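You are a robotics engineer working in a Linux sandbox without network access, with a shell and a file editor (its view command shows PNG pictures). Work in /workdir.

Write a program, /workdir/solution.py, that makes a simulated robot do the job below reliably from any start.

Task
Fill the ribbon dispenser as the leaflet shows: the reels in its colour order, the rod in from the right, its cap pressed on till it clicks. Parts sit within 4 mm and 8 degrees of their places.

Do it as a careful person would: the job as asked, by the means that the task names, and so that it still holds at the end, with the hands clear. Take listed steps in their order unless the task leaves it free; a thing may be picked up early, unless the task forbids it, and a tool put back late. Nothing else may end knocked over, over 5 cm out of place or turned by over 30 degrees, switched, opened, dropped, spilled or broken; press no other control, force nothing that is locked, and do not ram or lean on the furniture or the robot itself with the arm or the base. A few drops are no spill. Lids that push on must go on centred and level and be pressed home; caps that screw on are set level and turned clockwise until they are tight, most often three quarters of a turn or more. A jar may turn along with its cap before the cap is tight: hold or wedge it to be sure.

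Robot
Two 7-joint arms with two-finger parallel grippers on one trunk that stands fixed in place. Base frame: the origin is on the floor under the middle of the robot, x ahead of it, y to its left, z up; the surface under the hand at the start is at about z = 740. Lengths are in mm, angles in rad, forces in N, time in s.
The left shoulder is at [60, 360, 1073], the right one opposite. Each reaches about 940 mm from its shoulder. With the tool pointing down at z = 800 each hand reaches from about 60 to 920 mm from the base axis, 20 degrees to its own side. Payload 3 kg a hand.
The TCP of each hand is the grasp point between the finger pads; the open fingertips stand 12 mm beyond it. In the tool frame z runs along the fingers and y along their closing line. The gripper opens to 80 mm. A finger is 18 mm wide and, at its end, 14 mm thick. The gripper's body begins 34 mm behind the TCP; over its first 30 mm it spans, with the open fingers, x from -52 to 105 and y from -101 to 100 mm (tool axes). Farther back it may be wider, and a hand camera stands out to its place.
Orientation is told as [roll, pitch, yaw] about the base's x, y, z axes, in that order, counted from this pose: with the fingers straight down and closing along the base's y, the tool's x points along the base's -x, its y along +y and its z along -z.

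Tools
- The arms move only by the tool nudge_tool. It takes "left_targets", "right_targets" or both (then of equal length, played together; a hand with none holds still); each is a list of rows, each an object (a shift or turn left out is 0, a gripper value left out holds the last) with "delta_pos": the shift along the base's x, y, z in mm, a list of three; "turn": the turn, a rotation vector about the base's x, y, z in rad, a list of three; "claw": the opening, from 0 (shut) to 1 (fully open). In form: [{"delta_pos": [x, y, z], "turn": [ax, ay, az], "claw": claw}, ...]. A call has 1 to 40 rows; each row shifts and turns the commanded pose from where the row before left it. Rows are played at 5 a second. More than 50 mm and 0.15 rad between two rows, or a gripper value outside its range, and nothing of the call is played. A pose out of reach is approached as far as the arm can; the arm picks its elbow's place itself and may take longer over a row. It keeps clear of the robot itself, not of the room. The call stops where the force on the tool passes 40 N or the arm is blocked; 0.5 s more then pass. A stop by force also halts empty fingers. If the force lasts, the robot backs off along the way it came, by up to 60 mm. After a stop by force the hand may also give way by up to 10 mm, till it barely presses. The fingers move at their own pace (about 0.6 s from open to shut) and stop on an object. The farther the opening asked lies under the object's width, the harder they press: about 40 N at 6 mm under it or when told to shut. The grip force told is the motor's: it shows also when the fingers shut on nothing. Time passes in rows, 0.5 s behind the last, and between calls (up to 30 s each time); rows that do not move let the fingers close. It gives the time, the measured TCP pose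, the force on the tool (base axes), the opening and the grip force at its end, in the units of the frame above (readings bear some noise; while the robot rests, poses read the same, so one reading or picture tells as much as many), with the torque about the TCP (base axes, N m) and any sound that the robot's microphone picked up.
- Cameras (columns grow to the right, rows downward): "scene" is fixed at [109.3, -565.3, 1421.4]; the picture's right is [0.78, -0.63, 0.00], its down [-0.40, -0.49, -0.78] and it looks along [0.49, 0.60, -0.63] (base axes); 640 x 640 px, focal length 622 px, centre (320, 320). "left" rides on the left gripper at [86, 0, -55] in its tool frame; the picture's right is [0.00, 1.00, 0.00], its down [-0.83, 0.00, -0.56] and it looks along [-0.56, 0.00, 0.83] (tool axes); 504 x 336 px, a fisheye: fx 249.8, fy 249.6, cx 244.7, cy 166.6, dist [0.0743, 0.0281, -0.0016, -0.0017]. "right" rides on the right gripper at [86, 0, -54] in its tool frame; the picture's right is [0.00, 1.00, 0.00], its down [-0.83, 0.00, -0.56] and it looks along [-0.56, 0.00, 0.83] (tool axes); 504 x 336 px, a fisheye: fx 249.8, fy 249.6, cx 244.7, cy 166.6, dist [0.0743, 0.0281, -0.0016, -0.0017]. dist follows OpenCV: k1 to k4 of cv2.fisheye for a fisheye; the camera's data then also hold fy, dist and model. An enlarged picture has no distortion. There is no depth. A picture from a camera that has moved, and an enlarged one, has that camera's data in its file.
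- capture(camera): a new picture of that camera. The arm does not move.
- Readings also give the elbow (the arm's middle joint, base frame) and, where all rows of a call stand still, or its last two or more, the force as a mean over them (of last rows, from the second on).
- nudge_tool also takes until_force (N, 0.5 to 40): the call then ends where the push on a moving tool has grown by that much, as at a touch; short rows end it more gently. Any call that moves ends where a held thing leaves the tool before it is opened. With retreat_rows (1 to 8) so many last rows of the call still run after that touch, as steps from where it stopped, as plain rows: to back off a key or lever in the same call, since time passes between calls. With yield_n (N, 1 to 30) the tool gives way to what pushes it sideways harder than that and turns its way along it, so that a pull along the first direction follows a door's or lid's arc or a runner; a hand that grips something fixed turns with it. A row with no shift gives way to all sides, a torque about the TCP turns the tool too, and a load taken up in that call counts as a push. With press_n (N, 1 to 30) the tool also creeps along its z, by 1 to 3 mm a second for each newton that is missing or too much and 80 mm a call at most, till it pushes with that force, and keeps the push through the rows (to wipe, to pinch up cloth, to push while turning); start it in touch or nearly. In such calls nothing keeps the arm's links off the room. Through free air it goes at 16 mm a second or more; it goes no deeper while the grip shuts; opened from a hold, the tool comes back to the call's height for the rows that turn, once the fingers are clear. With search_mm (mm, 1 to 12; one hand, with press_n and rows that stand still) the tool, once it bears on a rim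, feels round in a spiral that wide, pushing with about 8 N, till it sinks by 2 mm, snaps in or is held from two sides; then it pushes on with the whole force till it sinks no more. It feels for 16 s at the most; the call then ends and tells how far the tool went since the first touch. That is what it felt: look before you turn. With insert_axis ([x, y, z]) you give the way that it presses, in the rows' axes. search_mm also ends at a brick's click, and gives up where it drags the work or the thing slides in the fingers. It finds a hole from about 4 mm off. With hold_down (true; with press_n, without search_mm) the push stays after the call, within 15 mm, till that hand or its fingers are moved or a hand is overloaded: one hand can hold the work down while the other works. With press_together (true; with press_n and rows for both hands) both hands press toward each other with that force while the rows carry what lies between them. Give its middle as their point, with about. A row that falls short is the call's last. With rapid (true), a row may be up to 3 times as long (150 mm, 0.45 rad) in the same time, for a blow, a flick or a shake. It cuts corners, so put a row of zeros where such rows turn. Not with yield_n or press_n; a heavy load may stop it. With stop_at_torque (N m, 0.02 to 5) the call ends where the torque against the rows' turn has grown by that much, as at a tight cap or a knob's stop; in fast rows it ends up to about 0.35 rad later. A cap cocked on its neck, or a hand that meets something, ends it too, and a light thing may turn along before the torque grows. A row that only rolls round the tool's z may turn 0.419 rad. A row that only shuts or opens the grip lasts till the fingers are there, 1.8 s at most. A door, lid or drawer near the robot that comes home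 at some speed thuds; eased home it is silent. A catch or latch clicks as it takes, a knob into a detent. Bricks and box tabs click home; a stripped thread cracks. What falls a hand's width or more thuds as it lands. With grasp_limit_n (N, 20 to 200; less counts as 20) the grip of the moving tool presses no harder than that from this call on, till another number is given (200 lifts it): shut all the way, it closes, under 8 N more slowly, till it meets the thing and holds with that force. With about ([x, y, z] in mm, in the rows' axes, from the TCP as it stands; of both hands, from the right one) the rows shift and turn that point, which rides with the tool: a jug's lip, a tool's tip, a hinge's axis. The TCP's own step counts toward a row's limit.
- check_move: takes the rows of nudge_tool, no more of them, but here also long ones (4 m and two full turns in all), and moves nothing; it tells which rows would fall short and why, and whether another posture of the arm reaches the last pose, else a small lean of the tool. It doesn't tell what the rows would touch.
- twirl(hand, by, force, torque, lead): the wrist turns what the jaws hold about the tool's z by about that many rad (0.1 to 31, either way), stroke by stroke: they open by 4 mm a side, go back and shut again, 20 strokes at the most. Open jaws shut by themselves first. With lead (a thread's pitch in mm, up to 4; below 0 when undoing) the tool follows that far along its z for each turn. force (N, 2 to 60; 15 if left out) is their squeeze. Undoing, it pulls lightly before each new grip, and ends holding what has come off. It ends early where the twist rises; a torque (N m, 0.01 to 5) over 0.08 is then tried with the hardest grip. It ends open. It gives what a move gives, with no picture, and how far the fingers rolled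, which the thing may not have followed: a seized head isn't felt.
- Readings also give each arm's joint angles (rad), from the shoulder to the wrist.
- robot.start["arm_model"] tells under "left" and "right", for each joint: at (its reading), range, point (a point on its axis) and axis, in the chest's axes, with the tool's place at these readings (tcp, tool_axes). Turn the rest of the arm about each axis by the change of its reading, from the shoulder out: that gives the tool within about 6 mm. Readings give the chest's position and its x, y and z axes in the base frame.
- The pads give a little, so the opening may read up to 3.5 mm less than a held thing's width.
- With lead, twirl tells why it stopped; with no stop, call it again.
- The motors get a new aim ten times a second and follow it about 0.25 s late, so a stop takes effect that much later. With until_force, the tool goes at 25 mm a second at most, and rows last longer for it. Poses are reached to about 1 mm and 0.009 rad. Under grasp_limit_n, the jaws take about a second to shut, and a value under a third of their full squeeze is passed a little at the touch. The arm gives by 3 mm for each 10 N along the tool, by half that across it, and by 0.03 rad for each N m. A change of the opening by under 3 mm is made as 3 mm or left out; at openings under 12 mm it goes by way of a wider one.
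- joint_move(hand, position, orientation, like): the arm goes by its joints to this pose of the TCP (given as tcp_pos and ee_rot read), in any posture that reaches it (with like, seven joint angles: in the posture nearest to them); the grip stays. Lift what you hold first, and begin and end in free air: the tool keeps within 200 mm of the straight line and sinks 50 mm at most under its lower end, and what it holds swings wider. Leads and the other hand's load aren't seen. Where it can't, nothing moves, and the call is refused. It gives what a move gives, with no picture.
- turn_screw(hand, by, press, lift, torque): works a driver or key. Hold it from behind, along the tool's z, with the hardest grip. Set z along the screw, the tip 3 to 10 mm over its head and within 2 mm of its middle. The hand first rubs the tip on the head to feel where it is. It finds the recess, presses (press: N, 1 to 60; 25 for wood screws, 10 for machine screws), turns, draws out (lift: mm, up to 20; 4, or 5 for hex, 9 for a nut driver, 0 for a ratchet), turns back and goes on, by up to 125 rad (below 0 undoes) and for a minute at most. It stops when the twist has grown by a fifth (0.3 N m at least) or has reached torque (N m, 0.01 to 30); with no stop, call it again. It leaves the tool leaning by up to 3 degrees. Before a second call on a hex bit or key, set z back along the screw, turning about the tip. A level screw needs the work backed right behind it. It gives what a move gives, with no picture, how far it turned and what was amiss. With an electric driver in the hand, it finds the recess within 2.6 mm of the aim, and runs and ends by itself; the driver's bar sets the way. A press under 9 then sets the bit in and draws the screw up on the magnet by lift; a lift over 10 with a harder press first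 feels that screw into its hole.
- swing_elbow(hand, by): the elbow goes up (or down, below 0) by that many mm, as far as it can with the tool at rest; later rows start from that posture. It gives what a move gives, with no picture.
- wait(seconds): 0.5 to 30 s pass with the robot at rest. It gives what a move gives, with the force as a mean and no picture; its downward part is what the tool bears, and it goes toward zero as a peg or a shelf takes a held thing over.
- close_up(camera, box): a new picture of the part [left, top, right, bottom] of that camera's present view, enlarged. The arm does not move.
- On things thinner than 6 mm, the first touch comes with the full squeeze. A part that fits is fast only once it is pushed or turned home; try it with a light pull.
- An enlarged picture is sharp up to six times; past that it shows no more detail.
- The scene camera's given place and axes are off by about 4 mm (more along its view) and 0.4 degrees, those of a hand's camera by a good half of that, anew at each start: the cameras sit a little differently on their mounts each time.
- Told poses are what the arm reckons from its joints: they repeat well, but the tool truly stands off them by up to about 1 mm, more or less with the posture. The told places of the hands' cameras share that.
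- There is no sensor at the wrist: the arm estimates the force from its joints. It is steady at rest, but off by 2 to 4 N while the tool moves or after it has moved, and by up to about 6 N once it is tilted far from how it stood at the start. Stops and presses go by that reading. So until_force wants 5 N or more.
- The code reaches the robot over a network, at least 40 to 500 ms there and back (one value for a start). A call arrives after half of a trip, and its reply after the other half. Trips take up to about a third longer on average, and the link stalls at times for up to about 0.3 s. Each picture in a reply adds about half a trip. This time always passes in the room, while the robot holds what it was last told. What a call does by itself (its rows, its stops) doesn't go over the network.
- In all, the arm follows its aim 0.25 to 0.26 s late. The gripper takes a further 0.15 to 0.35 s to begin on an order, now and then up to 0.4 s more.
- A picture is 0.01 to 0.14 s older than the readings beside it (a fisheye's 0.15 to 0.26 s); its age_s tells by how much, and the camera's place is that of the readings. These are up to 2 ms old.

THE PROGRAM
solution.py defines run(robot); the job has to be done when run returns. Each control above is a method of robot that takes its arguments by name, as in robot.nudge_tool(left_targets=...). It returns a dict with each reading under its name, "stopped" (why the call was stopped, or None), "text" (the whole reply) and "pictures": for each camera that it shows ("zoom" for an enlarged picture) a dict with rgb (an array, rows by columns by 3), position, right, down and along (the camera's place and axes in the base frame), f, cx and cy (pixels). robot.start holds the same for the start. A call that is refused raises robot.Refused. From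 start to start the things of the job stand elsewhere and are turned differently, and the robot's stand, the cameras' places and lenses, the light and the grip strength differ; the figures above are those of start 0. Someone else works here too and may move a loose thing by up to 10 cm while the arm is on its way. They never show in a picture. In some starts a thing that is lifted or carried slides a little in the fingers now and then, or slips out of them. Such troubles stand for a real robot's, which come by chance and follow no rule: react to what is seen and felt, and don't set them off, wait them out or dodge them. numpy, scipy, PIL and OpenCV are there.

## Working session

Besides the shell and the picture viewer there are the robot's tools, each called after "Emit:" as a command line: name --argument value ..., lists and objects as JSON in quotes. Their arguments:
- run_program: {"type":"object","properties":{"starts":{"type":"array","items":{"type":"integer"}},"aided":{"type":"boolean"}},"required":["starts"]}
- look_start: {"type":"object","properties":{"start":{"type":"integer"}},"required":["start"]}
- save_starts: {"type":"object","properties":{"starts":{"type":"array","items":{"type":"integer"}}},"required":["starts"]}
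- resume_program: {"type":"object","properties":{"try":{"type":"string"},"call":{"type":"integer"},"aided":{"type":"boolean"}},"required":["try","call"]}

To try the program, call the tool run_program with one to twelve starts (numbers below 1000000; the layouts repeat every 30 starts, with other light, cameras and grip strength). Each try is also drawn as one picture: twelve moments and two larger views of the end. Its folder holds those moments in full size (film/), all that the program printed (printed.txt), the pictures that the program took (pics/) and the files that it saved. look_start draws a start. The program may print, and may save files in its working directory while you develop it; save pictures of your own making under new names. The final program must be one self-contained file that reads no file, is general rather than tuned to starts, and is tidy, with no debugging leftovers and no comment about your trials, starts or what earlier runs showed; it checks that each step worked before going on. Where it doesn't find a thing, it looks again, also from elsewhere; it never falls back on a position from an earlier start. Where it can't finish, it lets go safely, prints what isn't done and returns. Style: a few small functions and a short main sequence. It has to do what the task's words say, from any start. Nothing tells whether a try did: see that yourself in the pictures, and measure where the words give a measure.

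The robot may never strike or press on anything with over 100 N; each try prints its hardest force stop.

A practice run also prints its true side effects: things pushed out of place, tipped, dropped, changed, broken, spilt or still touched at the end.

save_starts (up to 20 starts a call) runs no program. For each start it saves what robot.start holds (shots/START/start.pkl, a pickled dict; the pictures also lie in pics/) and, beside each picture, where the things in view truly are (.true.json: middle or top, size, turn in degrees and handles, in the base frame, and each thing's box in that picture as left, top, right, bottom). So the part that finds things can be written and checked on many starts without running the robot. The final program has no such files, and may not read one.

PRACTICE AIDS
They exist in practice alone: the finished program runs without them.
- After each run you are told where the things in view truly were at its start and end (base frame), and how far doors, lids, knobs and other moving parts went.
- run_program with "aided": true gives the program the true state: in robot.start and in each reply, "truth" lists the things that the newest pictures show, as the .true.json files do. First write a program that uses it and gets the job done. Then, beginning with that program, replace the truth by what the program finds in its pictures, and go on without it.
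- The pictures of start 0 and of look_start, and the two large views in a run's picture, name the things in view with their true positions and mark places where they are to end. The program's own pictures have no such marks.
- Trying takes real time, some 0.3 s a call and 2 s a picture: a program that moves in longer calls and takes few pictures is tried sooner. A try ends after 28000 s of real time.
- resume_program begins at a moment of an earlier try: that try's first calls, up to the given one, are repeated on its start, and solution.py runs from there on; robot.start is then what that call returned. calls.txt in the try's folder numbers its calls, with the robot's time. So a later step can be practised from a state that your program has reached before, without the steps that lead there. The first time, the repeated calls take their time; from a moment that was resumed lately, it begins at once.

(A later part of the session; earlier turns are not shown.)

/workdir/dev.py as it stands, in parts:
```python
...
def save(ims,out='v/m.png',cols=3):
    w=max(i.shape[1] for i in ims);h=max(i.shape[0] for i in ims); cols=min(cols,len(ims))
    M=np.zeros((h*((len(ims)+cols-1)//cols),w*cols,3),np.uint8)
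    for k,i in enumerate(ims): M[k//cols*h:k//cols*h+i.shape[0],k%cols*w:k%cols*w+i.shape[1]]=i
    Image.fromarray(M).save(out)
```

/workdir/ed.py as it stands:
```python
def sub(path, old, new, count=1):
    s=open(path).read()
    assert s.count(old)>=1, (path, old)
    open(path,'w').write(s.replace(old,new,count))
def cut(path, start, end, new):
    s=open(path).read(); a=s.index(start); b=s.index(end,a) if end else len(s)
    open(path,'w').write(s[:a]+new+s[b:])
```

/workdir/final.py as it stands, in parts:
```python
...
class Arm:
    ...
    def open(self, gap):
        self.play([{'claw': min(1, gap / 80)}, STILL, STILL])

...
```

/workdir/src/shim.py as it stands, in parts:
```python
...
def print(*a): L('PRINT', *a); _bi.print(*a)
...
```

View /workdir/v/m.png

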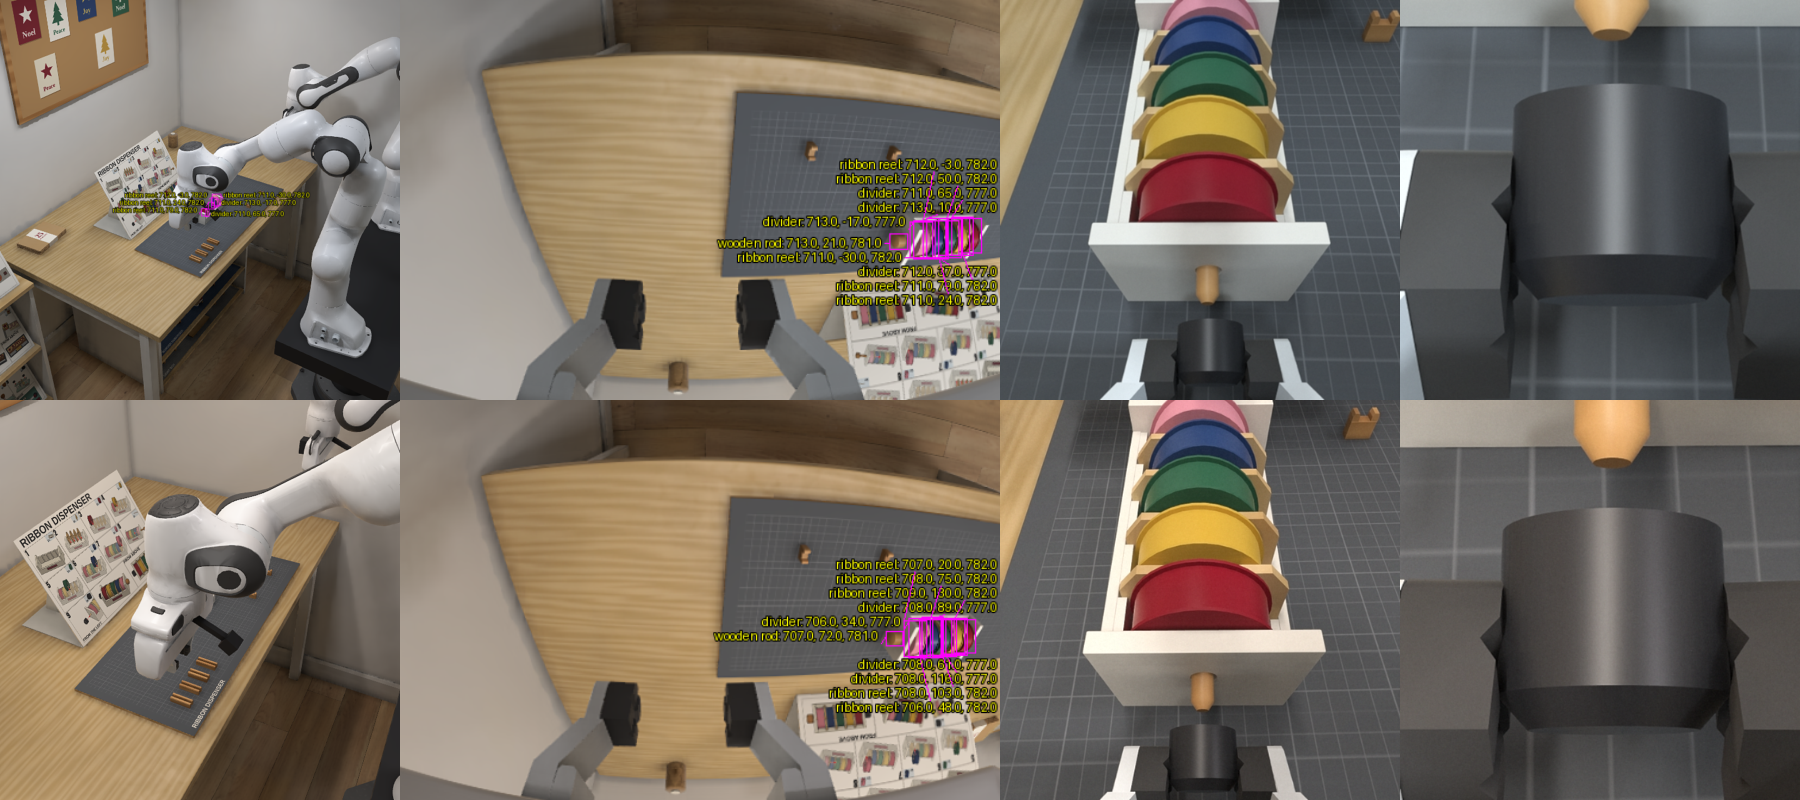

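Emit:
run_program --starts '[212,213,214,215,216,217,218,219,220,221,222,223]' --aided false

```text
start 212: the program ran to its end; ended at 1285 s after 618 calls; force stops 0; side effects: none; picture: runs/035_start212/film.png
truly, at the start (base frame, mm): divider middle [535.0, 305.0, 771.0], turned -90.0 degrees; divider middle [535.0, 263.0, 771.0], turned -90.0 degrees; divider middle [535.0, 221.0, 771.0], turned -90.0 degrees; divider middle [535.0, 179.0, 771.0], turned -90.0 degrees; ribbon reel middle [735.0, -245.0, 758.0], turned -90.0 degrees; ribbon reel middle [727.0, 281.0, 758.0], turned 73.0 degrees; ribbon reel middle [654.0, 373.0, 758.0], turned 113.0 degrees; ribbon reel middle [699.0, -160.0, 758.0], turned 178.0 degrees; ribbon reel middle [747.0, 369.0, 758.0], turned 18.0 degrees; wooden rod middle [535.0, -173.0, 764.0], turned -86.0 degrees; end cap middle [598.0, 140.0, 757.0], turned -74.0 degrees; ribbon dispenser middle [660.0, 25.0, 775.0], turned -90.0 degrees; ribbon dispenser board middle [620.0, 25.0, 752.0], turned -90.0 degrees; ribbon dispenser leaflet middle [915.0, 100.0, 873.0], turned -89.0 degrees
truly, at the end (base frame, mm): divider middle [665.0, -15.0, 777.0], turned -87.0 degrees; divider middle [664.0, 12.0, 777.0], turned -88.0 degrees; divider middle [663.0, 39.0, 777.0], turned -87.0 degrees; divider middle [662.0, 67.0, 777.0], turned -88.0 degrees; ribbon reel middle [660.0, 80.0, 782.0], turned -178.0 degrees; ribbon reel middle [662.0, 53.0, 782.0], turned -177.0 degrees; ribbon reel middle [663.0, 26.0, 782.0], turned 3.0 degrees; ribbon reel middle [663.0, -2.0, 782.0], turned -178.0 degrees; ribbon reel middle [667.0, -29.0, 782.0], turned -178.0 degrees; wooden rod middle [663.0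, 22.0, 781.0], turned 30.0 degrees; end cap middle [659.0, 109.0, 781.0], turned 3.0 degrees
Mishap: the divider slipped from the fingers
The dispenser is filled: red, yellow, green, blue, pink

start 213: the program ran to its end; ended at 1012 s after 597 calls; force stops 0; side effects: none; picture: runs/035_start213/film.png
truly, at the start (base frame, mm): divider middle [585.0, 255.0, 771.0], turned -90.0 degrees; divider middle [585.0, 213.0, 771.0], turned -90.0 degrees; divider middle [585.0, 171.0, 771.0], turned -90.0 degrees; divider middle [585.0, 129.0, 771.0], turned -90.0 degrees; ribbon reel middle [785.0, -295.0, 758.0], turned -90.0 degrees; ribbon reel middle [754.0, 155.0, 758.0], turned 103.0 degrees; ribbon reel middle [701.0, 332.0, 757.0], turned -95.0 degrees; ribbon reel middle [756.0, -187.0, 758.0], turned -122.0 degrees; ribbon reel middle [815.0, 278.0, 758.0], turned 95.0 degrees; wooden rod middle [585.0, -223.0, 764.0], turned -86.0 degrees; end cap middle [552.0, 52.0, 757.0], turned 130.0 degrees; ribbon dispenser board middle [670.0, -25.0, 752.0], turned -90.0 degrees; ribbon dispenser middle [710.0, -25.0, 775.0], turned -90.0 degrees
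truly, at the end (base frame, mm): divider middle [718.0, -67.0, 777.0], turned -88.0 degrees; divider middle [716.0, -39.0, 777.0], turned -88.0 degrees; divider middle [716.0, -11.0, 777.0], turned -88.0 degrees; divider middle [715.0, 16.0, 777.0], turned -87.0 degrees; ribbon reel middle [713.0, 30.0, 782.0], turned -177.0 degrees; ribbon reel middle [714.0, 3.0, 782.0], turned -177.0 degrees; ribbon reel middle [716.0, -25.0, 782.0], turned -178.0 degrees; ribbon reel middle [717.0, -52.0, 782.0], turned -178.0 degrees; ribbon reel middle [719.0, -80.0, 782.0], turned -178.0 degrees; wooden rod middle [716.0, -28.0, 781.0], turned 164.0 degrees; end cap middle [713.0, 59.0, 781.0], turned -178.0 degrees
Mishap: the fingers missed the red reel
Mishap: the right hand fell short
The dispenser is filled: red, yellow, green, blue, pink

start 214: the program ran to its end; ended at 1013 s after 562 calls; force stops 0; side effects: none; picture: runs/035_start214/film.png
truly, at the start (base frame, mm): divider middle [435.0, 305.0, 771.0], turned -90.0 degrees; divider middle [435.0, 263.0, 771.0], turned -90.0 degrees; divider middle [435.0, 221.0, 771.0], turned -90.0 degrees; divider middle [435.0, 179.0, 771.0], turned -90.0 degrees; ribbon reel middle [635.0, -245.0, 758.0], turned -90.0 degrees; ribbon reel middle [625.0, 195.0, 758.0], turned -90.0 degrees; ribbon reel middle [535.0, 285.0, 758.0], turned -90.0 degrees; ribbon reel middle [605.0, -102.0, 758.0], turned 38.0 degrees; ribbon reel middle [625.0, 295.0, 758.0], turned -90.0 degrees; wooden rod middle [435.0, -173.0, 764.0], turned -86.0 degrees; end cap middle [389.0, -23.0, 757.0], turned -177.0 degrees; ribbon dispenser middle [560.0, 25.0, 775.0], turned -90.0 degrees; ribbon dispenser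 board middle [520.0, 25.0, 752.0], turned -90.0 degrees; ribbon dispenser leaflet middle [810.0, -39.0, 873.0], turned -85.0 degrees
truly, at the end (base frame, mm): divider middle [563.0, -15.0, 777.0], turned -89.0 degrees; divider middle [562.0, 13.0, 777.0], turned -89.0 degrees; divider middle [562.0, 40.0, 777.0], turned -89.0 degrees; divider middle [562.0, 68.0, 777.0], turned -89.0 degrees; ribbon reel middle [560.0, 82.0, 782.0], turned -179.0 degrees; ribbon reel middle [563.0, 55.0, 782.0], turned -179.0 degrees; ribbon reel middle [561.0, 28.0, 782.0], turned -178.0 degrees; ribbon reel middle [562.0, 0.0, 782.0], turned -179.0 degrees; ribbon reel middle [561.0, -29.0, 782.0], turned 0.0 degrees; wooden rod middle [563.0, 23.0, 781.0], turned -179.0 degrees; end cap middle [562.0, 110.0, 781.0], turned 1.0 degrees
The dispenser is filled: red, yellow, green, blue, pink

start 215: the program ran to its end; ended at 1030 s after 563 calls; force stops 0; side effects: none; picture: runs/035_start215/film.png
truly, at the start (base frame, mm): divider middle [385.0, 355.0, 771.0], turned -90.0 degrees; divider middle [385.0, 313.0, 771.0], turned -90.0 degrees; divider middle [385.0, 271.0, 771.0], turned -90.0 degrees; divider middle [385.0, 229.0, 771.0], turned -90.0 degrees; ribbon reel middle [585.0, -195.0, 758.0], turned -90.0 degrees; ribbon reel middle [612.0, 143.0, 758.0], turned -179.0 degrees; ribbon reel middle [478.0, 224.0, 758.0], turned -121.0 degrees; ribbon reel middle [611.0, -119.0, 758.0], turned -95.0 degrees; ribbon reel middle [575.0, 345.0, 758.0], turned -90.0 degrees; wooden rod middle [385.0, -123.0, 764.0], turned -85.0 degrees; end cap middle [377.0, 7.0, 757.0], turned 145.0 degrees; ribbon dispenser middle [510.0, 75.0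, 775.0], turned -90.0 degrees; ribbon dispenser board middle [470.0, 75.0, 752.0], turned -90.0 degrees; ribbon dispenser leaflet middle [785.0, 32.0, 873.0], turned -89.0 degrees
truly, at the end (base frame, mm): divider middle [517.0, 35.0, 777.0], turned -87.0 degrees; divider middle [516.0, 63.0, 777.0], turned -87.0 degrees; divider middle [514.0, 90.0, 777.0], turned -87.0 degrees; divider middle [513.0, 118.0, 777.0], turned -87.0 degrees; ribbon reel middle [511.0, 131.0, 782.0], turned -176.0 degrees; ribbon reel middle [515.0, 104.0, 782.0], turned 3.0 degrees; ribbon reel middle [514.0, 77.0, 782.0], turned 3.0 degrees; ribbon reel middle [515.0, 49.0, 782.0], turned -177.0 degrees; ribbon reel middle [516.0, 22.0, 782.0], turned 3.0 degrees; wooden rod middle [515.0, 73.0, 781.0], turned 171.0 degrees; end cap middle [510.0, 161.0, 781.0], turned -177.0 degrees
The dispenser is filled: red, yellow, green, blue, pink

start 216: the program ran to its end; ended at 1031 s after 559 calls; force stops 0; side effects: none; picture: runs/035_start216/film.png
truly, at the start (base frame, mm): divider middle [435.0, 155.0, 771.0], turned -90.0 degrees; divider middle [435.0, 113.0, 771.0], turned -90.0 degrees; divider middle [435.0, 71.0, 771.0], turned -90.0 degrees; divider middle [435.0, 29.0, 771.0], turned -90.0 degrees; ribbon reel middle [635.0, -395.0, 758.0], turned -90.0 degrees; ribbon reel middle [619.0, 10.0, 758.0], turned 104.0 degrees; ribbon reel middle [537.0, 48.0, 758.0], turned 163.0 degrees; ribbon reel middle [618.0, -313.0, 758.0], turned -22.0 degrees; ribbon reel middle [665.0, 199.0, 758.0], turned -141.0 degrees; wooden rod middle [435.0, -323.0, 764.0], turned -86.0 degrees; end cap middle [393.0, -104.0, 757.0], turned 144.0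 degrees; ribbon dispenser leaflet middle [807.0, -195.0, 873.0], turned -86.0 degrees; ribbon dispenser middle [560.0, -125.0, 775.0], turned -90.0 degrees; ribbon dispenser board middle [520.0, -125.0, 752.0], turned -90.0 degrees
truly, at the end (base frame, mm): divider middle [558.0, -164.0, 777.0], turned -91.0 degrees; divider middle [559.0, -136.0, 777.0], turned -91.0 degrees; divider middle [559.0, -109.0, 777.0], turned -91.0 degrees; divider middle [559.0, -81.0, 777.0], turned -91.0 degrees; ribbon reel middle [558.0, -68.0, 782.0], turned 179.0 degrees; ribbon reel middle [557.0, -95.0, 782.0], turned 180.0 degrees; ribbon reel middle [559.0, -123.0, 782.0], turned 0.0 degrees; ribbon reel middle [559.0, -150.0, 782.0], turned 180.0 degrees; ribbon reel middle [559.0, -177.0, 782.0], turned -1.0 degrees; wooden rod middle [559.0, -127.0, 781.0], turned 68.0 degrees; end cap middle [559.0, -39.0, 781.0], turned 179.0 degrees
The dispenser is filled: red, yellow, green, blue, pink

start 217: the program ran to its end; ended at 928 s after 563 calls; force stops 0; side effects: none; picture: runs/035_start217/film.png
truly, at the start (base frame, mm): divider middle [535.0, 155.0, 771.0], turned -90.0 degrees; divider middle [535.0, 113.0, 771.0], turned -90.0 degrees; divider middle [535.0, 71.0, 771.0], turned -90.0 degrees; divider middle [535.0, 29.0, 771.0], turned -90.0 degrees; ribbon reel middle [735.0, -395.0, 758.0], turned -90.0 degrees; ribbon reel middle [692.0, 34.0, 758.0], turned 25.0 degrees; ribbon reel middle [607.0, 233.0, 756.0], turned -168.0 degrees; ribbon reel middle [709.0, -263.0, 758.0], turned 37.0 degrees; ribbon reel middle [723.0, 215.0, 758.0], turned -105.0 degrees; wooden rod middle [535.0, -323.0, 764.0], turned -86.0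 degrees; end cap middle [550.0, -64.0, 757.0], turned -153.0 degrees; ribbon dispenser middle [660.0, -125.0, 775.0], turned -90.0 degrees; ribbon dispenser board middle [620.0, -125.0, 752.0], turned -90.0 degrees
truly, at the end (base frame, mm): divider middle [660.0, -167.0, 777.0], turned -90.0 degrees; divider middle [660.0, -139.0, 777.0], turned -90.0 degrees; divider middle [661.0, -111.0, 777.0], turned -90.0 degrees; divider middle [660.0, -83.0, 777.0], turned -90.0 degrees; ribbon reel middle [662.0, -71.0, 782.0], turned 0.0 degrees; ribbon reel middle [661.0, -97.0, 782.0], turned -180.0 degrees; ribbon reel middle [662.0, -126.0, 782.0], turned 180.0 degrees; ribbon reel middle [661.0, -152.0, 782.0], turned 180.0 degrees; ribbon reel middle [662.0, -180.0, 782.0], turned 0.0 degrees; wooden rod middle [660.0, -128.0, 781.0], turned 0.0 degrees; end cap middle [661.0, -40.0, 781.0], turned 0.0 degrees
The dispenser is filled: red, yellow, green, blue, pink

start 218: the program ran to its end; ended at 864 s after 549 calls; force stops 0; side effects: none; picture: runs/035_start218/film.png
truly, at the start (base frame, mm): divider middle [435.0, 155.0, 771.0], turned -90.0 degrees; divider middle [435.0, 113.0, 771.0], turned -90.0 degrees; divider middle [435.0, 71.0, 771.0], turned -90.0 degrees; divider middle [435.0, 29.0, 771.0], turned -90.0 degrees; ribbon reel middle [654.0, -369.0, 758.0], turned 94.0 degrees; ribbon reel middle [643.0, 57.0, 758.0], turned 74.0 degrees; ribbon reel middle [528.0, 155.0, 758.0], turned -25.0 degrees; ribbon reel middle [635.0, -295.0, 758.0], turned -90.0 degrees; ribbon reel middle [634.0, 187.0, 758.0], turned 82.0 degrees; wooden rod middle [435.0, -323.0, 764.0], turned -85.0 degrees; end cap middle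 [483.0, -6.0, 757.0], turned 82.0 degrees; ribbon dispenser middle [560.0, -125.0, 775.0], turned -90.0 degrees; ribbon dispenser board middle [520.0, -125.0, 752.0], turned -90.0 degrees; ribbon dispenser leaflet middle [825.0, -172.0, 873.0], turned -96.0 degrees
truly, at the end (base frame, mm): divider middle [564.0, -164.0, 777.0], turned -89.0 degrees; divider middle [563.0, -137.0, 777.0], turned -90.0 degrees; divider middle [562.0, -110.0, 777.0], turned -89.0 degrees; divider middle [562.0, -82.0, 777.0], turned -89.0 degrees; ribbon reel middle [563.0, -68.0, 782.0], turned 1.0 degrees; ribbon reel middle [564.0, -96.0, 782.0], turned -179.0 degrees; ribbon reel middle [562.0, -123.0, 782.0], turned 1.0 degrees; ribbon reel middle [561.0, -150.0, 782.0], turned -179.0 degrees; ribbon reel middle [562.0, -179.0, 782.0], turned -179.0 degrees; wooden rod middle [563.0, -126.0, 781.0], turned 10.0 degrees; end cap middle [562.0, -39.0, 781.0], turned -179.0 degrees
The dispenser is filled: red, yellow, green, blue, pink

start 219: the program ran to its end; ended at 912 s after 577 calls; force stops 0; side effects: none; picture: runs/035_start219/film.png
truly, at the start (base frame, mm): divider middle [485.0, 205.0, 771.0], turned -90.0 degrees; divider middle [485.0, 163.0, 771.0], turned -90.0 degrees; divider middle [485.0, 121.0, 771.0], turned -90.0 degrees; divider middle [485.0, 79.0, 771.0], turned -90.0 degrees; ribbon reel middle [830.0, -340.0, 750.0], turned -66.0 degrees; ribbon reel middle [703.0, 68.0, 758.0], turned 85.0 degrees; ribbon reel middle [570.0, 252.0, 758.0], turned -122.0 degrees; ribbon reel middle [659.0, -199.0, 758.0], turned 68.0 degrees; ribbon reel middle [732.0, 253.0, 756.0], turned 29.0 degrees; wooden rod middle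 [485.0, -273.0, 764.0], turned -87.0 degrees; end cap middle [501.0, -17.0, 757.0], turned -80.0 degrees; ribbon dispenser middle [610.0, -75.0, 775.0], turned -90.0 degrees; ribbon dispenser board middle [570.0, -75.0, 752.0], turned -90.0 degrees; ribbon dispenser leaflet middle [891.0, -50.0, 873.0], turned -101.0 degrees
truly, at the end (base frame, mm): divider middle [615.0, -116.0, 777.0], turned -88.0 degrees; divider middle [614.0, -88.0, 777.0], turned -88.0 degrees; divider middle [613.0, -60.0, 777.0], turned -88.0 degrees; divider middle [613.0, -33.0, 777.0], turned -88.0 degrees; ribbon reel middle [612.0, -19.0, 782.0], turned -178.0 degrees; ribbon reel middle [614.0, -47.0, 782.0], turned -178.0 degrees; ribbon reel middle [615.0, -74.0, 782.0], turned 2.0 degrees; ribbon reel middle [616.0, -102.0, 782.0], turned 2.0 degrees; ribbon reel middle [614.0, -130.0, 782.0], turned -179.0 degrees; wooden rod middle [614.0, -77.0, 781.0], turned -178.0 degrees; end cap middle [611.0, 10.0, 781.0], turned 2.0 degrees
Mishap: the blue reel has moved
The dispenser is filled: red, yellow, green, blue, pink

start 220: the program ran to its end; ended at 986 s after 610 calls; force stops 0; side effects: none; picture: runs/035_start220/film.png
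truly, at the start (base frame, mm): divider middle [435.0, 355.0, 771.0], turned -90.0 degrees; divider middle [435.0, 313.0, 771.0], turned -90.0 degrees; divider middle [435.0, 271.0, 771.0], turned -90.0 degrees; divider middle [435.0, 229.0, 771.0], turned -90.0 degrees; ribbon reel middle [595.0, -182.0, 758.0], turned 47.0 degrees; ribbon reel middle [619.0, 224.0, 758.0], turned -69.0 degrees; ribbon reel middle [486.0, 405.0, 758.0], turned 88.0 degrees; ribbon reel middle [647.0, 13.0, 758.0], turned -172.0 degrees; ribbon reel middle [607.0, 422.0, 758.0], turned 92.0 degrees; wooden rod middle [435.0, -123.0, 764.0], turned -87.0 degrees; end cap middle [374.0, 168.0, 757.0], turned 60.0 degrees; ribbon dispenser middle [560.0, 75.0, 775.0], turned -90.0 degrees; ribbon dispenser board middle [520.0, 75.0, 752.0], turned -90.0 degrees; ribbon dispenser leaflet middle [847.0, 64.0, 873.0], turned -88.0 degrees
truly, at the end (base frame, mm): divider middle [566.0, 36.0, 777.0], turned -88.0 degrees; divider middle [566.0, 64.0, 777.0], turned -88.0 degrees; divider middle [565.0, 91.0, 777.0], turned -88.0 degrees; divider middle [564.0, 119.0, 777.0], turned -88.0 degrees; ribbon reel middle [562.0, 132.0, 782.0], turned 3.0 degrees; ribbon reel middle [563.0, 105.0, 782.0], turned 2.0 degrees; ribbon reel middle [565.0, 78.0, 782.0], turned -177.0 degrees; ribbon reel middle [565.0, 51.0, 782.0], turned 2.0 degrees; ribbon reel middle [567.0, 23.0, 782.0], turned -178.0 degrees; wooden rod middle [565.0, 74.0, 781.0], turned -178.0 degrees; end cap middle [562.0, 162.0, 781.0], turned -177.0 degrees
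Mishap: the fingers missed the yellow reel
The dispenser is filled: red, yellow, green, blue, pink

start 221: the program ran to its end; ended at 955 s after 608 calls; force stops 0; side effects: none; picture: runs/035_start221/film.png
truly, at the start (base frame, mm): divider middle [435.0, 355.0, 771.0], turned -90.0 degrees; divider middle [435.0, 313.0, 771.0], turned -90.0 degrees; divider middle [435.0, 271.0, 771.0], turned -90.0 degrees; divider middle [435.0, 229.0, 771.0], turned -90.0 degrees; ribbon reel middle [612.0, -177.0, 758.0], turned -13.0 degrees; ribbon reel middle [588.0, 233.0, 758.0], turned 75.0 degrees; ribbon reel middle [554.0, 368.0, 758.0], turned -74.0 degrees; ribbon reel middle [627.0, -88.0, 758.0], turned 61.0 degrees; ribbon reel middle [642.0, 367.0, 758.0], turned 89.0 degrees; wooden rod middle [435.0, -123.0, 764.0], turned -86.0 degrees; end cap middle [437.0, 23.0, 757.0], turned -91.0 degrees; ribbon dispenser middle [560.0, 75.0, 775.0], turned -90.0 degrees; ribbon dispenser board middle [520.0, 75.0, 752.0], turned -90.0 degrees
truly, at the end (base frame, mm): divider middle [561.0, 35.0, 777.0], turned -90.0 degrees; divider middle [561.0, 63.0, 777.0], turned -89.0 degrees; divider middle [561.0, 90.0, 777.0], turned -90.0 degrees; divider middle [561.0, 118.0, 777.0], turned -89.0 degrees; ribbon reel middle [559.0, 131.0, 782.0], turned -180.0 degrees; ribbon reel middle [559.0, 104.0, 782.0], turned -180.0 degrees; ribbon reel middle [561.0, 77.0, 782.0], turned -179.0 degrees; ribbon reel middle [561.0, 49.0, 782.0], turned 0.0 degrees; ribbon reel middle [562.0, 22.0, 782.0], turned 0.0 degrees; wooden rod middle [561.0, 73.0, 781.0], turned 0.0 degrees; end cap middle [561.0, 161.0, 781.0], turned 0.0 degrees
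Mishap: the green reel has moved
The dispenser is filled: red, yellow, green, blue, pink

start 222: the program ran to its end; ended at 967 s after 612 calls; force stops 0; side effects: none; picture: runs/035_start222/film.png
truly, at the start (base frame, mm): divider middle [485.0, 255.0, 771.0], turned -90.0 degrees; divider middle [485.0, 213.0, 771.0], turned -90.0 degrees; divider middle [485.0, 171.0, 771.0], turned -90.0 degrees; divider middle [485.0, 129.0, 771.0], turned -90.0 degrees; ribbon reel middle [685.0, -295.0, 758.0], turned -90.0 degrees; ribbon reel middle [669.0, 105.0, 758.0], turned 125.0 degrees; ribbon reel middle [649.0, 336.0, 756.0], turned -133.0 degrees; ribbon reel middle [685.0, -195.0, 758.0], turned -90.0 degrees; ribbon reel middle [675.0, 245.0, 758.0], turned -90.0 degrees; wooden rod middle [485.0, -223.0, 764.0], turned -85.0 degrees; end cap middle [409.0, 81.0, 753.0], turned -137.0 degrees; ribbon dispenser board middle [570.0, -25.0, 752.0], turned -90.0 degrees; ribbon dispenser middle [610.0, -25.0, 775.0], turned -90.0 degrees
truly, at the end (base frame, mm): divider middle [610.0, -66.0, 777.0], turned -90.0 degrees; divider middle [610.0, -39.0, 777.0], turned -90.0 degrees; divider middle [610.0, -11.0, 777.0], turned -90.0 degrees; divider middle [609.0, 17.0, 777.0], turned -90.0 degrees; ribbon reel middle [608.0, 30.0, 782.0], turned 180.0 degrees; ribbon reel middle [609.0, 2.0, 782.0], turned -1.0 degrees; ribbon reel middle [608.0, -25.0, 782.0], turned -180.0 degrees; ribbon reel middle [611.0, -52.0, 782.0], turned -180.0 degrees; ribbon reel middle [610.0, -79.0, 782.0], turned -1.0 degrees; wooden rod middle [610.0, -29.0, 781.0], turned 0.0 degrees; end cap middle [610.0, 59.0, 781.0], turned 180.0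 degrees
The dispenser is filled: red, yellow, green, blue, pink

start 223: the program ran to its end; ended at 1150 s after 555 calls; force stops 0; side effects: none; picture: runs/035_start223/film.png
truly, at the start (base frame, mm): divider middle [535.0, 305.0, 771.0], turned -90.0 degrees; divider middle [535.0, 263.0, 771.0], turned -90.0 degrees; divider middle [535.0, 221.0, 771.0], turned -90.0 degrees; divider middle [535.0, 179.0, 771.0], turned -90.0 degrees; ribbon reel middle [735.0, -245.0, 758.0], turned -90.0 degrees; ribbon reel middle [756.0, 191.0, 758.0], turned 171.0 degrees; ribbon reel middle [635.0, 285.0, 758.0], turned -90.0 degrees; ribbon reel middle [740.0, -165.0, 758.0], turned 81.0 degrees; ribbon reel middle [739.0, 354.0, 758.0], turned -56.0 degrees; wooden rod middle [535.0, -173.0, 764.0], turned -86.0 degrees; end cap middle [479.0, 60.0, 757.0], turned 27.0 degrees; ribbon dispenser middle [660.0, 25.0, 775.0], turned -90.0 degrees; ribbon dispenser board middle [620.0, 25.0, 752.0], turned -90.0 degrees; ribbon dispenser leaflet middle [903.0, 37.0, 873.0], turned -90.0 degrees
truly, at the end (base frame, mm): divider middle [665.0, -18.0, 777.0], turned -89.0 degrees; divider middle [664.0, 9.0, 777.0], turned -89.0 degrees; divider middle [663.0, 37.0, 777.0], turned -89.0 degrees; divider middle [663.0, 64.0, 777.0], turned -89.0 degrees; ribbon reel middle [661.0, 78.0, 782.0], turned -178.0 degrees; ribbon reel middle [663.0, 51.0, 782.0], turned -179.0 degrees; ribbon reel middle [663.0, 23.0, 782.0], turned 2.0 degrees; ribbon reel middle [664.0, -4.0, 782.0], turned 1.0 degrees; ribbon reel middle [663.0, -32.0, 782.0], turned 1.0 degrees; wooden rod middle [663.0, 20.0, 781.0], turned -179.0 degrees; end cap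 middle [661.0, 107.0, 781.0], turned -179.0 degrees
The dispenser is filled: red, yellow, green, blue, pink
```

```bash
cd /workdir && cat > endv.py <<'EOF'
"""end frames, cropped about the box (from the scene camera's data), beside the last hand close-up of the box"""
import sys,glob,json,numpy as np,cv2
from PIL import Image
ims=[]
for d in sorted(glob.glob(f'runs/{sys.argv[1]}_start*')):
    im=np.array(Image.open(sorted(glob.glob(d+'/film/11_*.png'))[-1]).convert('RGB'))
    f=np.array(Image.open(d+'/film.png').convert('RGB'))[600:,120:520].astype(int)
    m=(f[...,0]>220)&(f[...,1]<70)&(f[...,2]>220); r=60
    y,x=(np.median(np.argwhere(m),axis=0)*1.6).astype(int) if m.any() else (320,320)
    c=cv2.resize(np.pad(im,((r,r),(r,r),(0,0)))[y:y+2*r,x:x+2*r],(260,260),interpolation=cv2.INTER_CUBIC)
    P=sorted(glob.glob(d+'/pics/*.png'),key=lambda p:int(p.split('/')[-1].split('_')[0]))[-2]
    cv2.putText(c,d.split('start')[1],(5,20),0,.7,(255,0,0),2); ims.append(np.hstack([c,cv2.resize(np.array(Image.open(P).convert('RGB')),(260,260))]))
while len(ims)%3: ims.append(0*ims[0])
Image.fromarray(np.vstack([np.hstack(ims[i:i+3]) for i in range(0,len(ims),3)])).save('v/m.png')
EOF
python3 endv.py 035
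```

```text
(no output)
```

View /workdir/v/m.png

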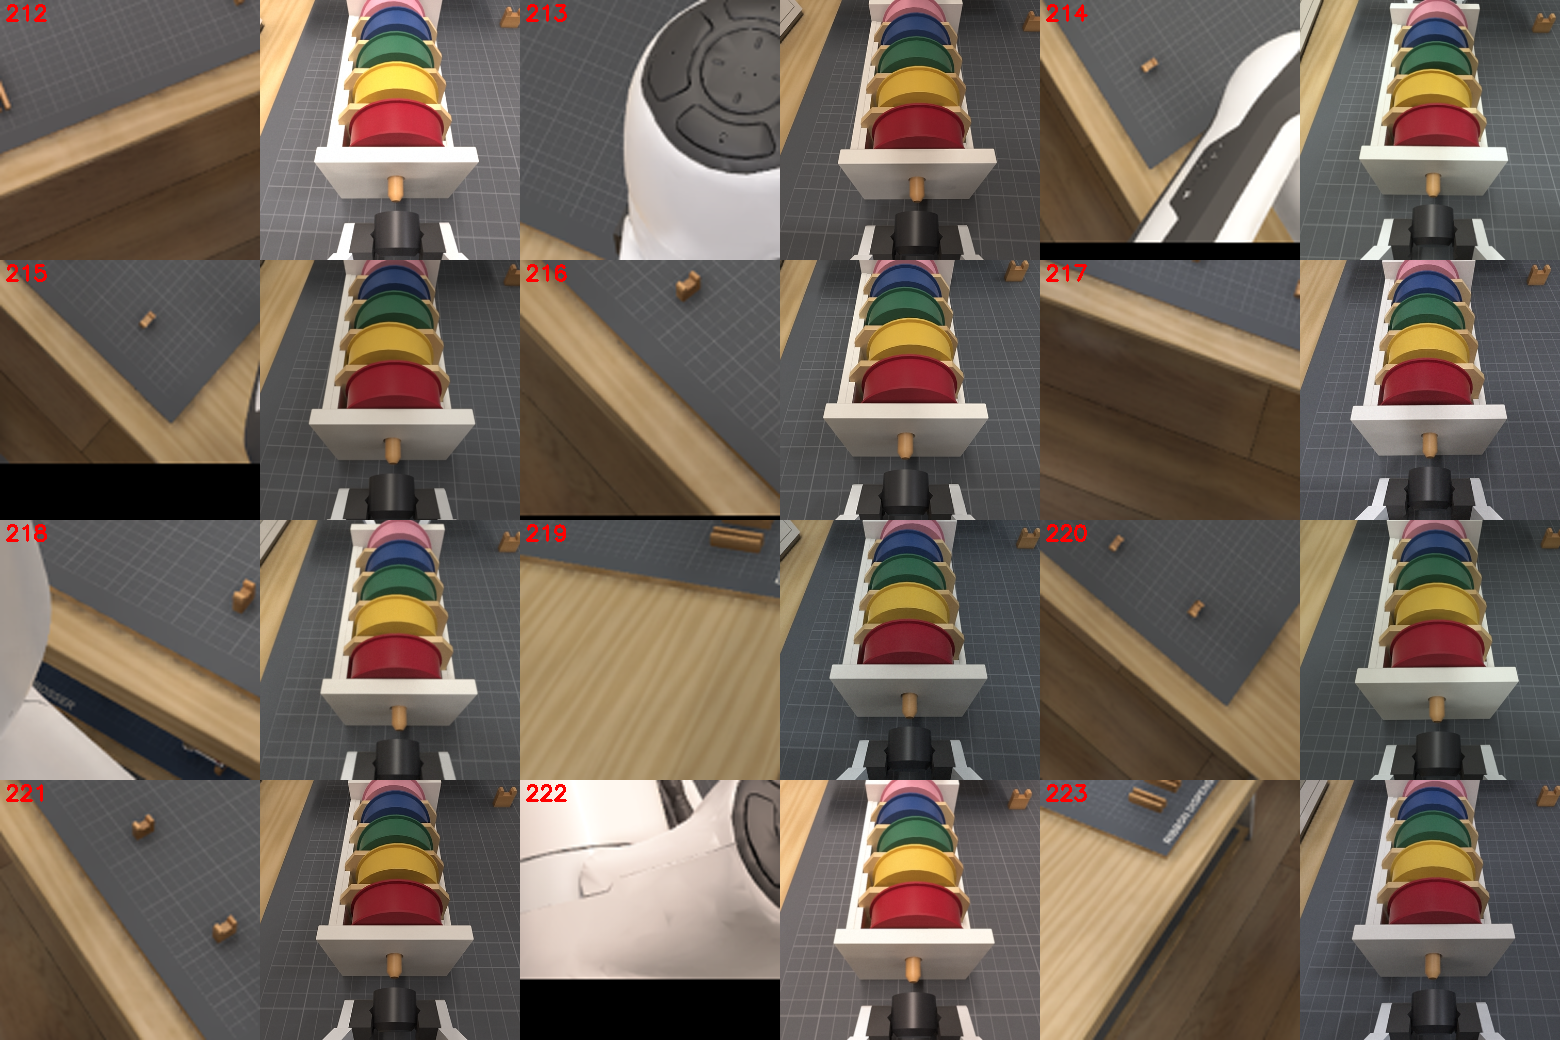

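```bash
cd /workdir && sed -i 's/\*1\.6)/*im.shape[0]\/400)/; s/r=60/r=50/' endv.py && python3 endv.py 035
```

```text
(no output)
```

View /workdir/v/m.png

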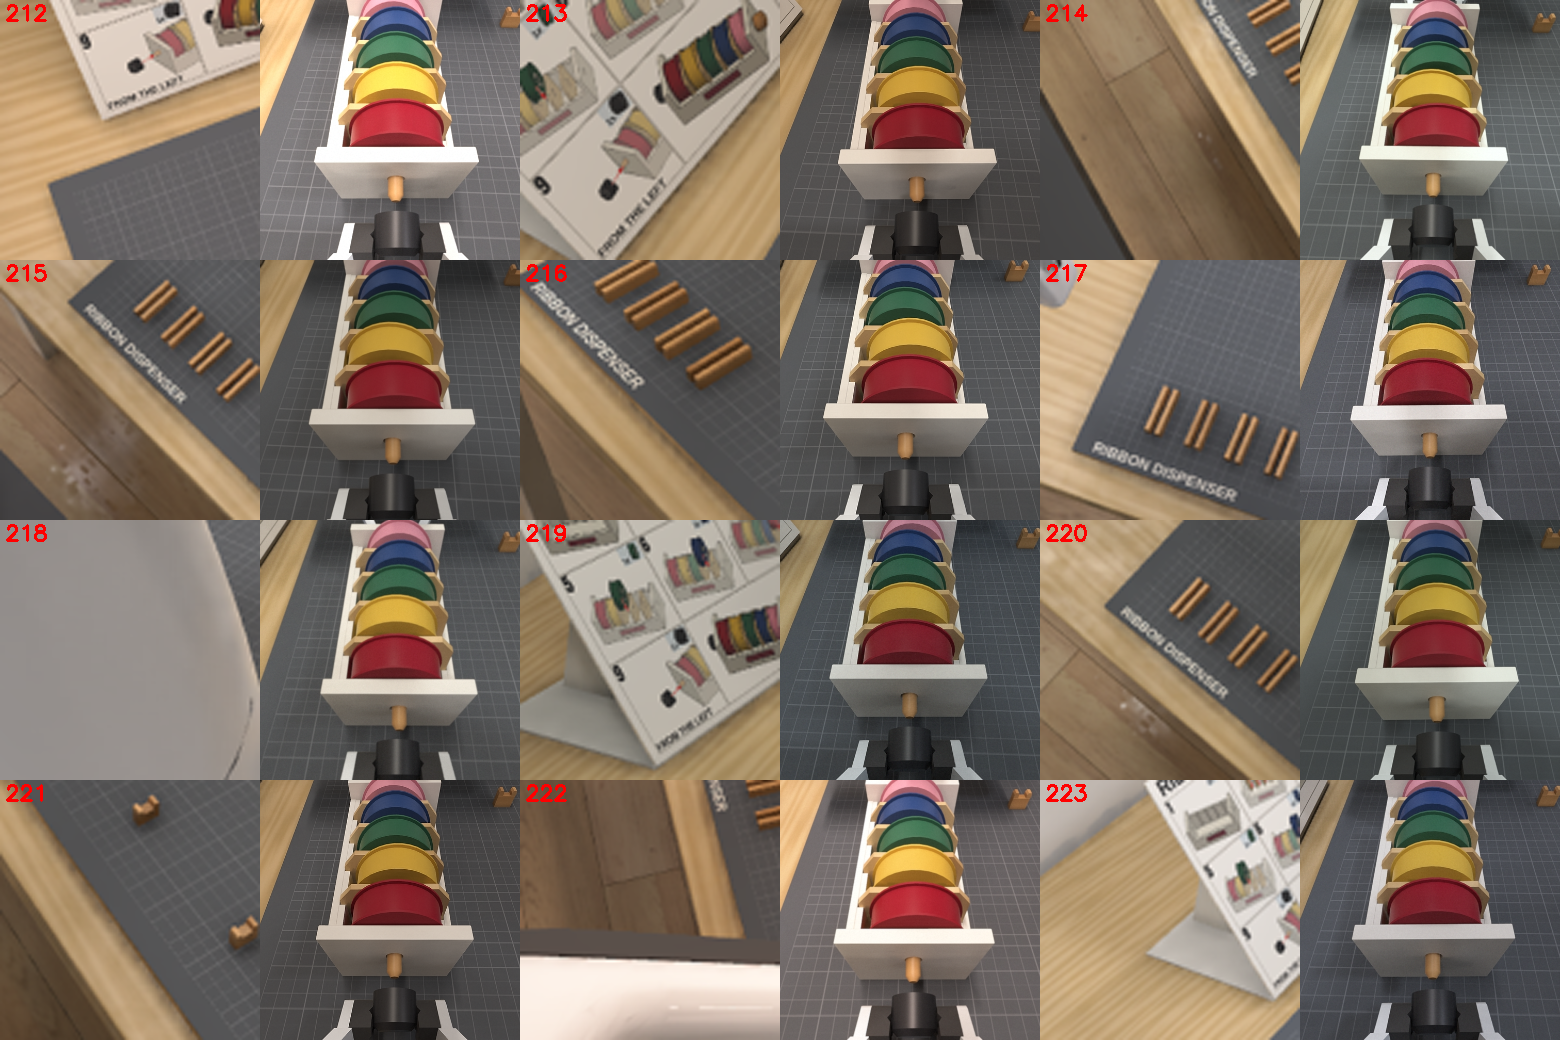

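```bash
cd /workdir && python3 -c "
from PIL import Image; import glob
print(Image.open(glob.glob('runs/035_start212/film/11*')[0]).size)" && python3 - <<'EOF'
from ed import *
sub('endv.py', "    f=np.array(", "    im=im[:,(im.shape[1]-im.shape[0])//2:][:,:im.shape[0]]\n    f=np.array(")
EOF
python3 endv.py 035
```

```text
(640, 400)
```

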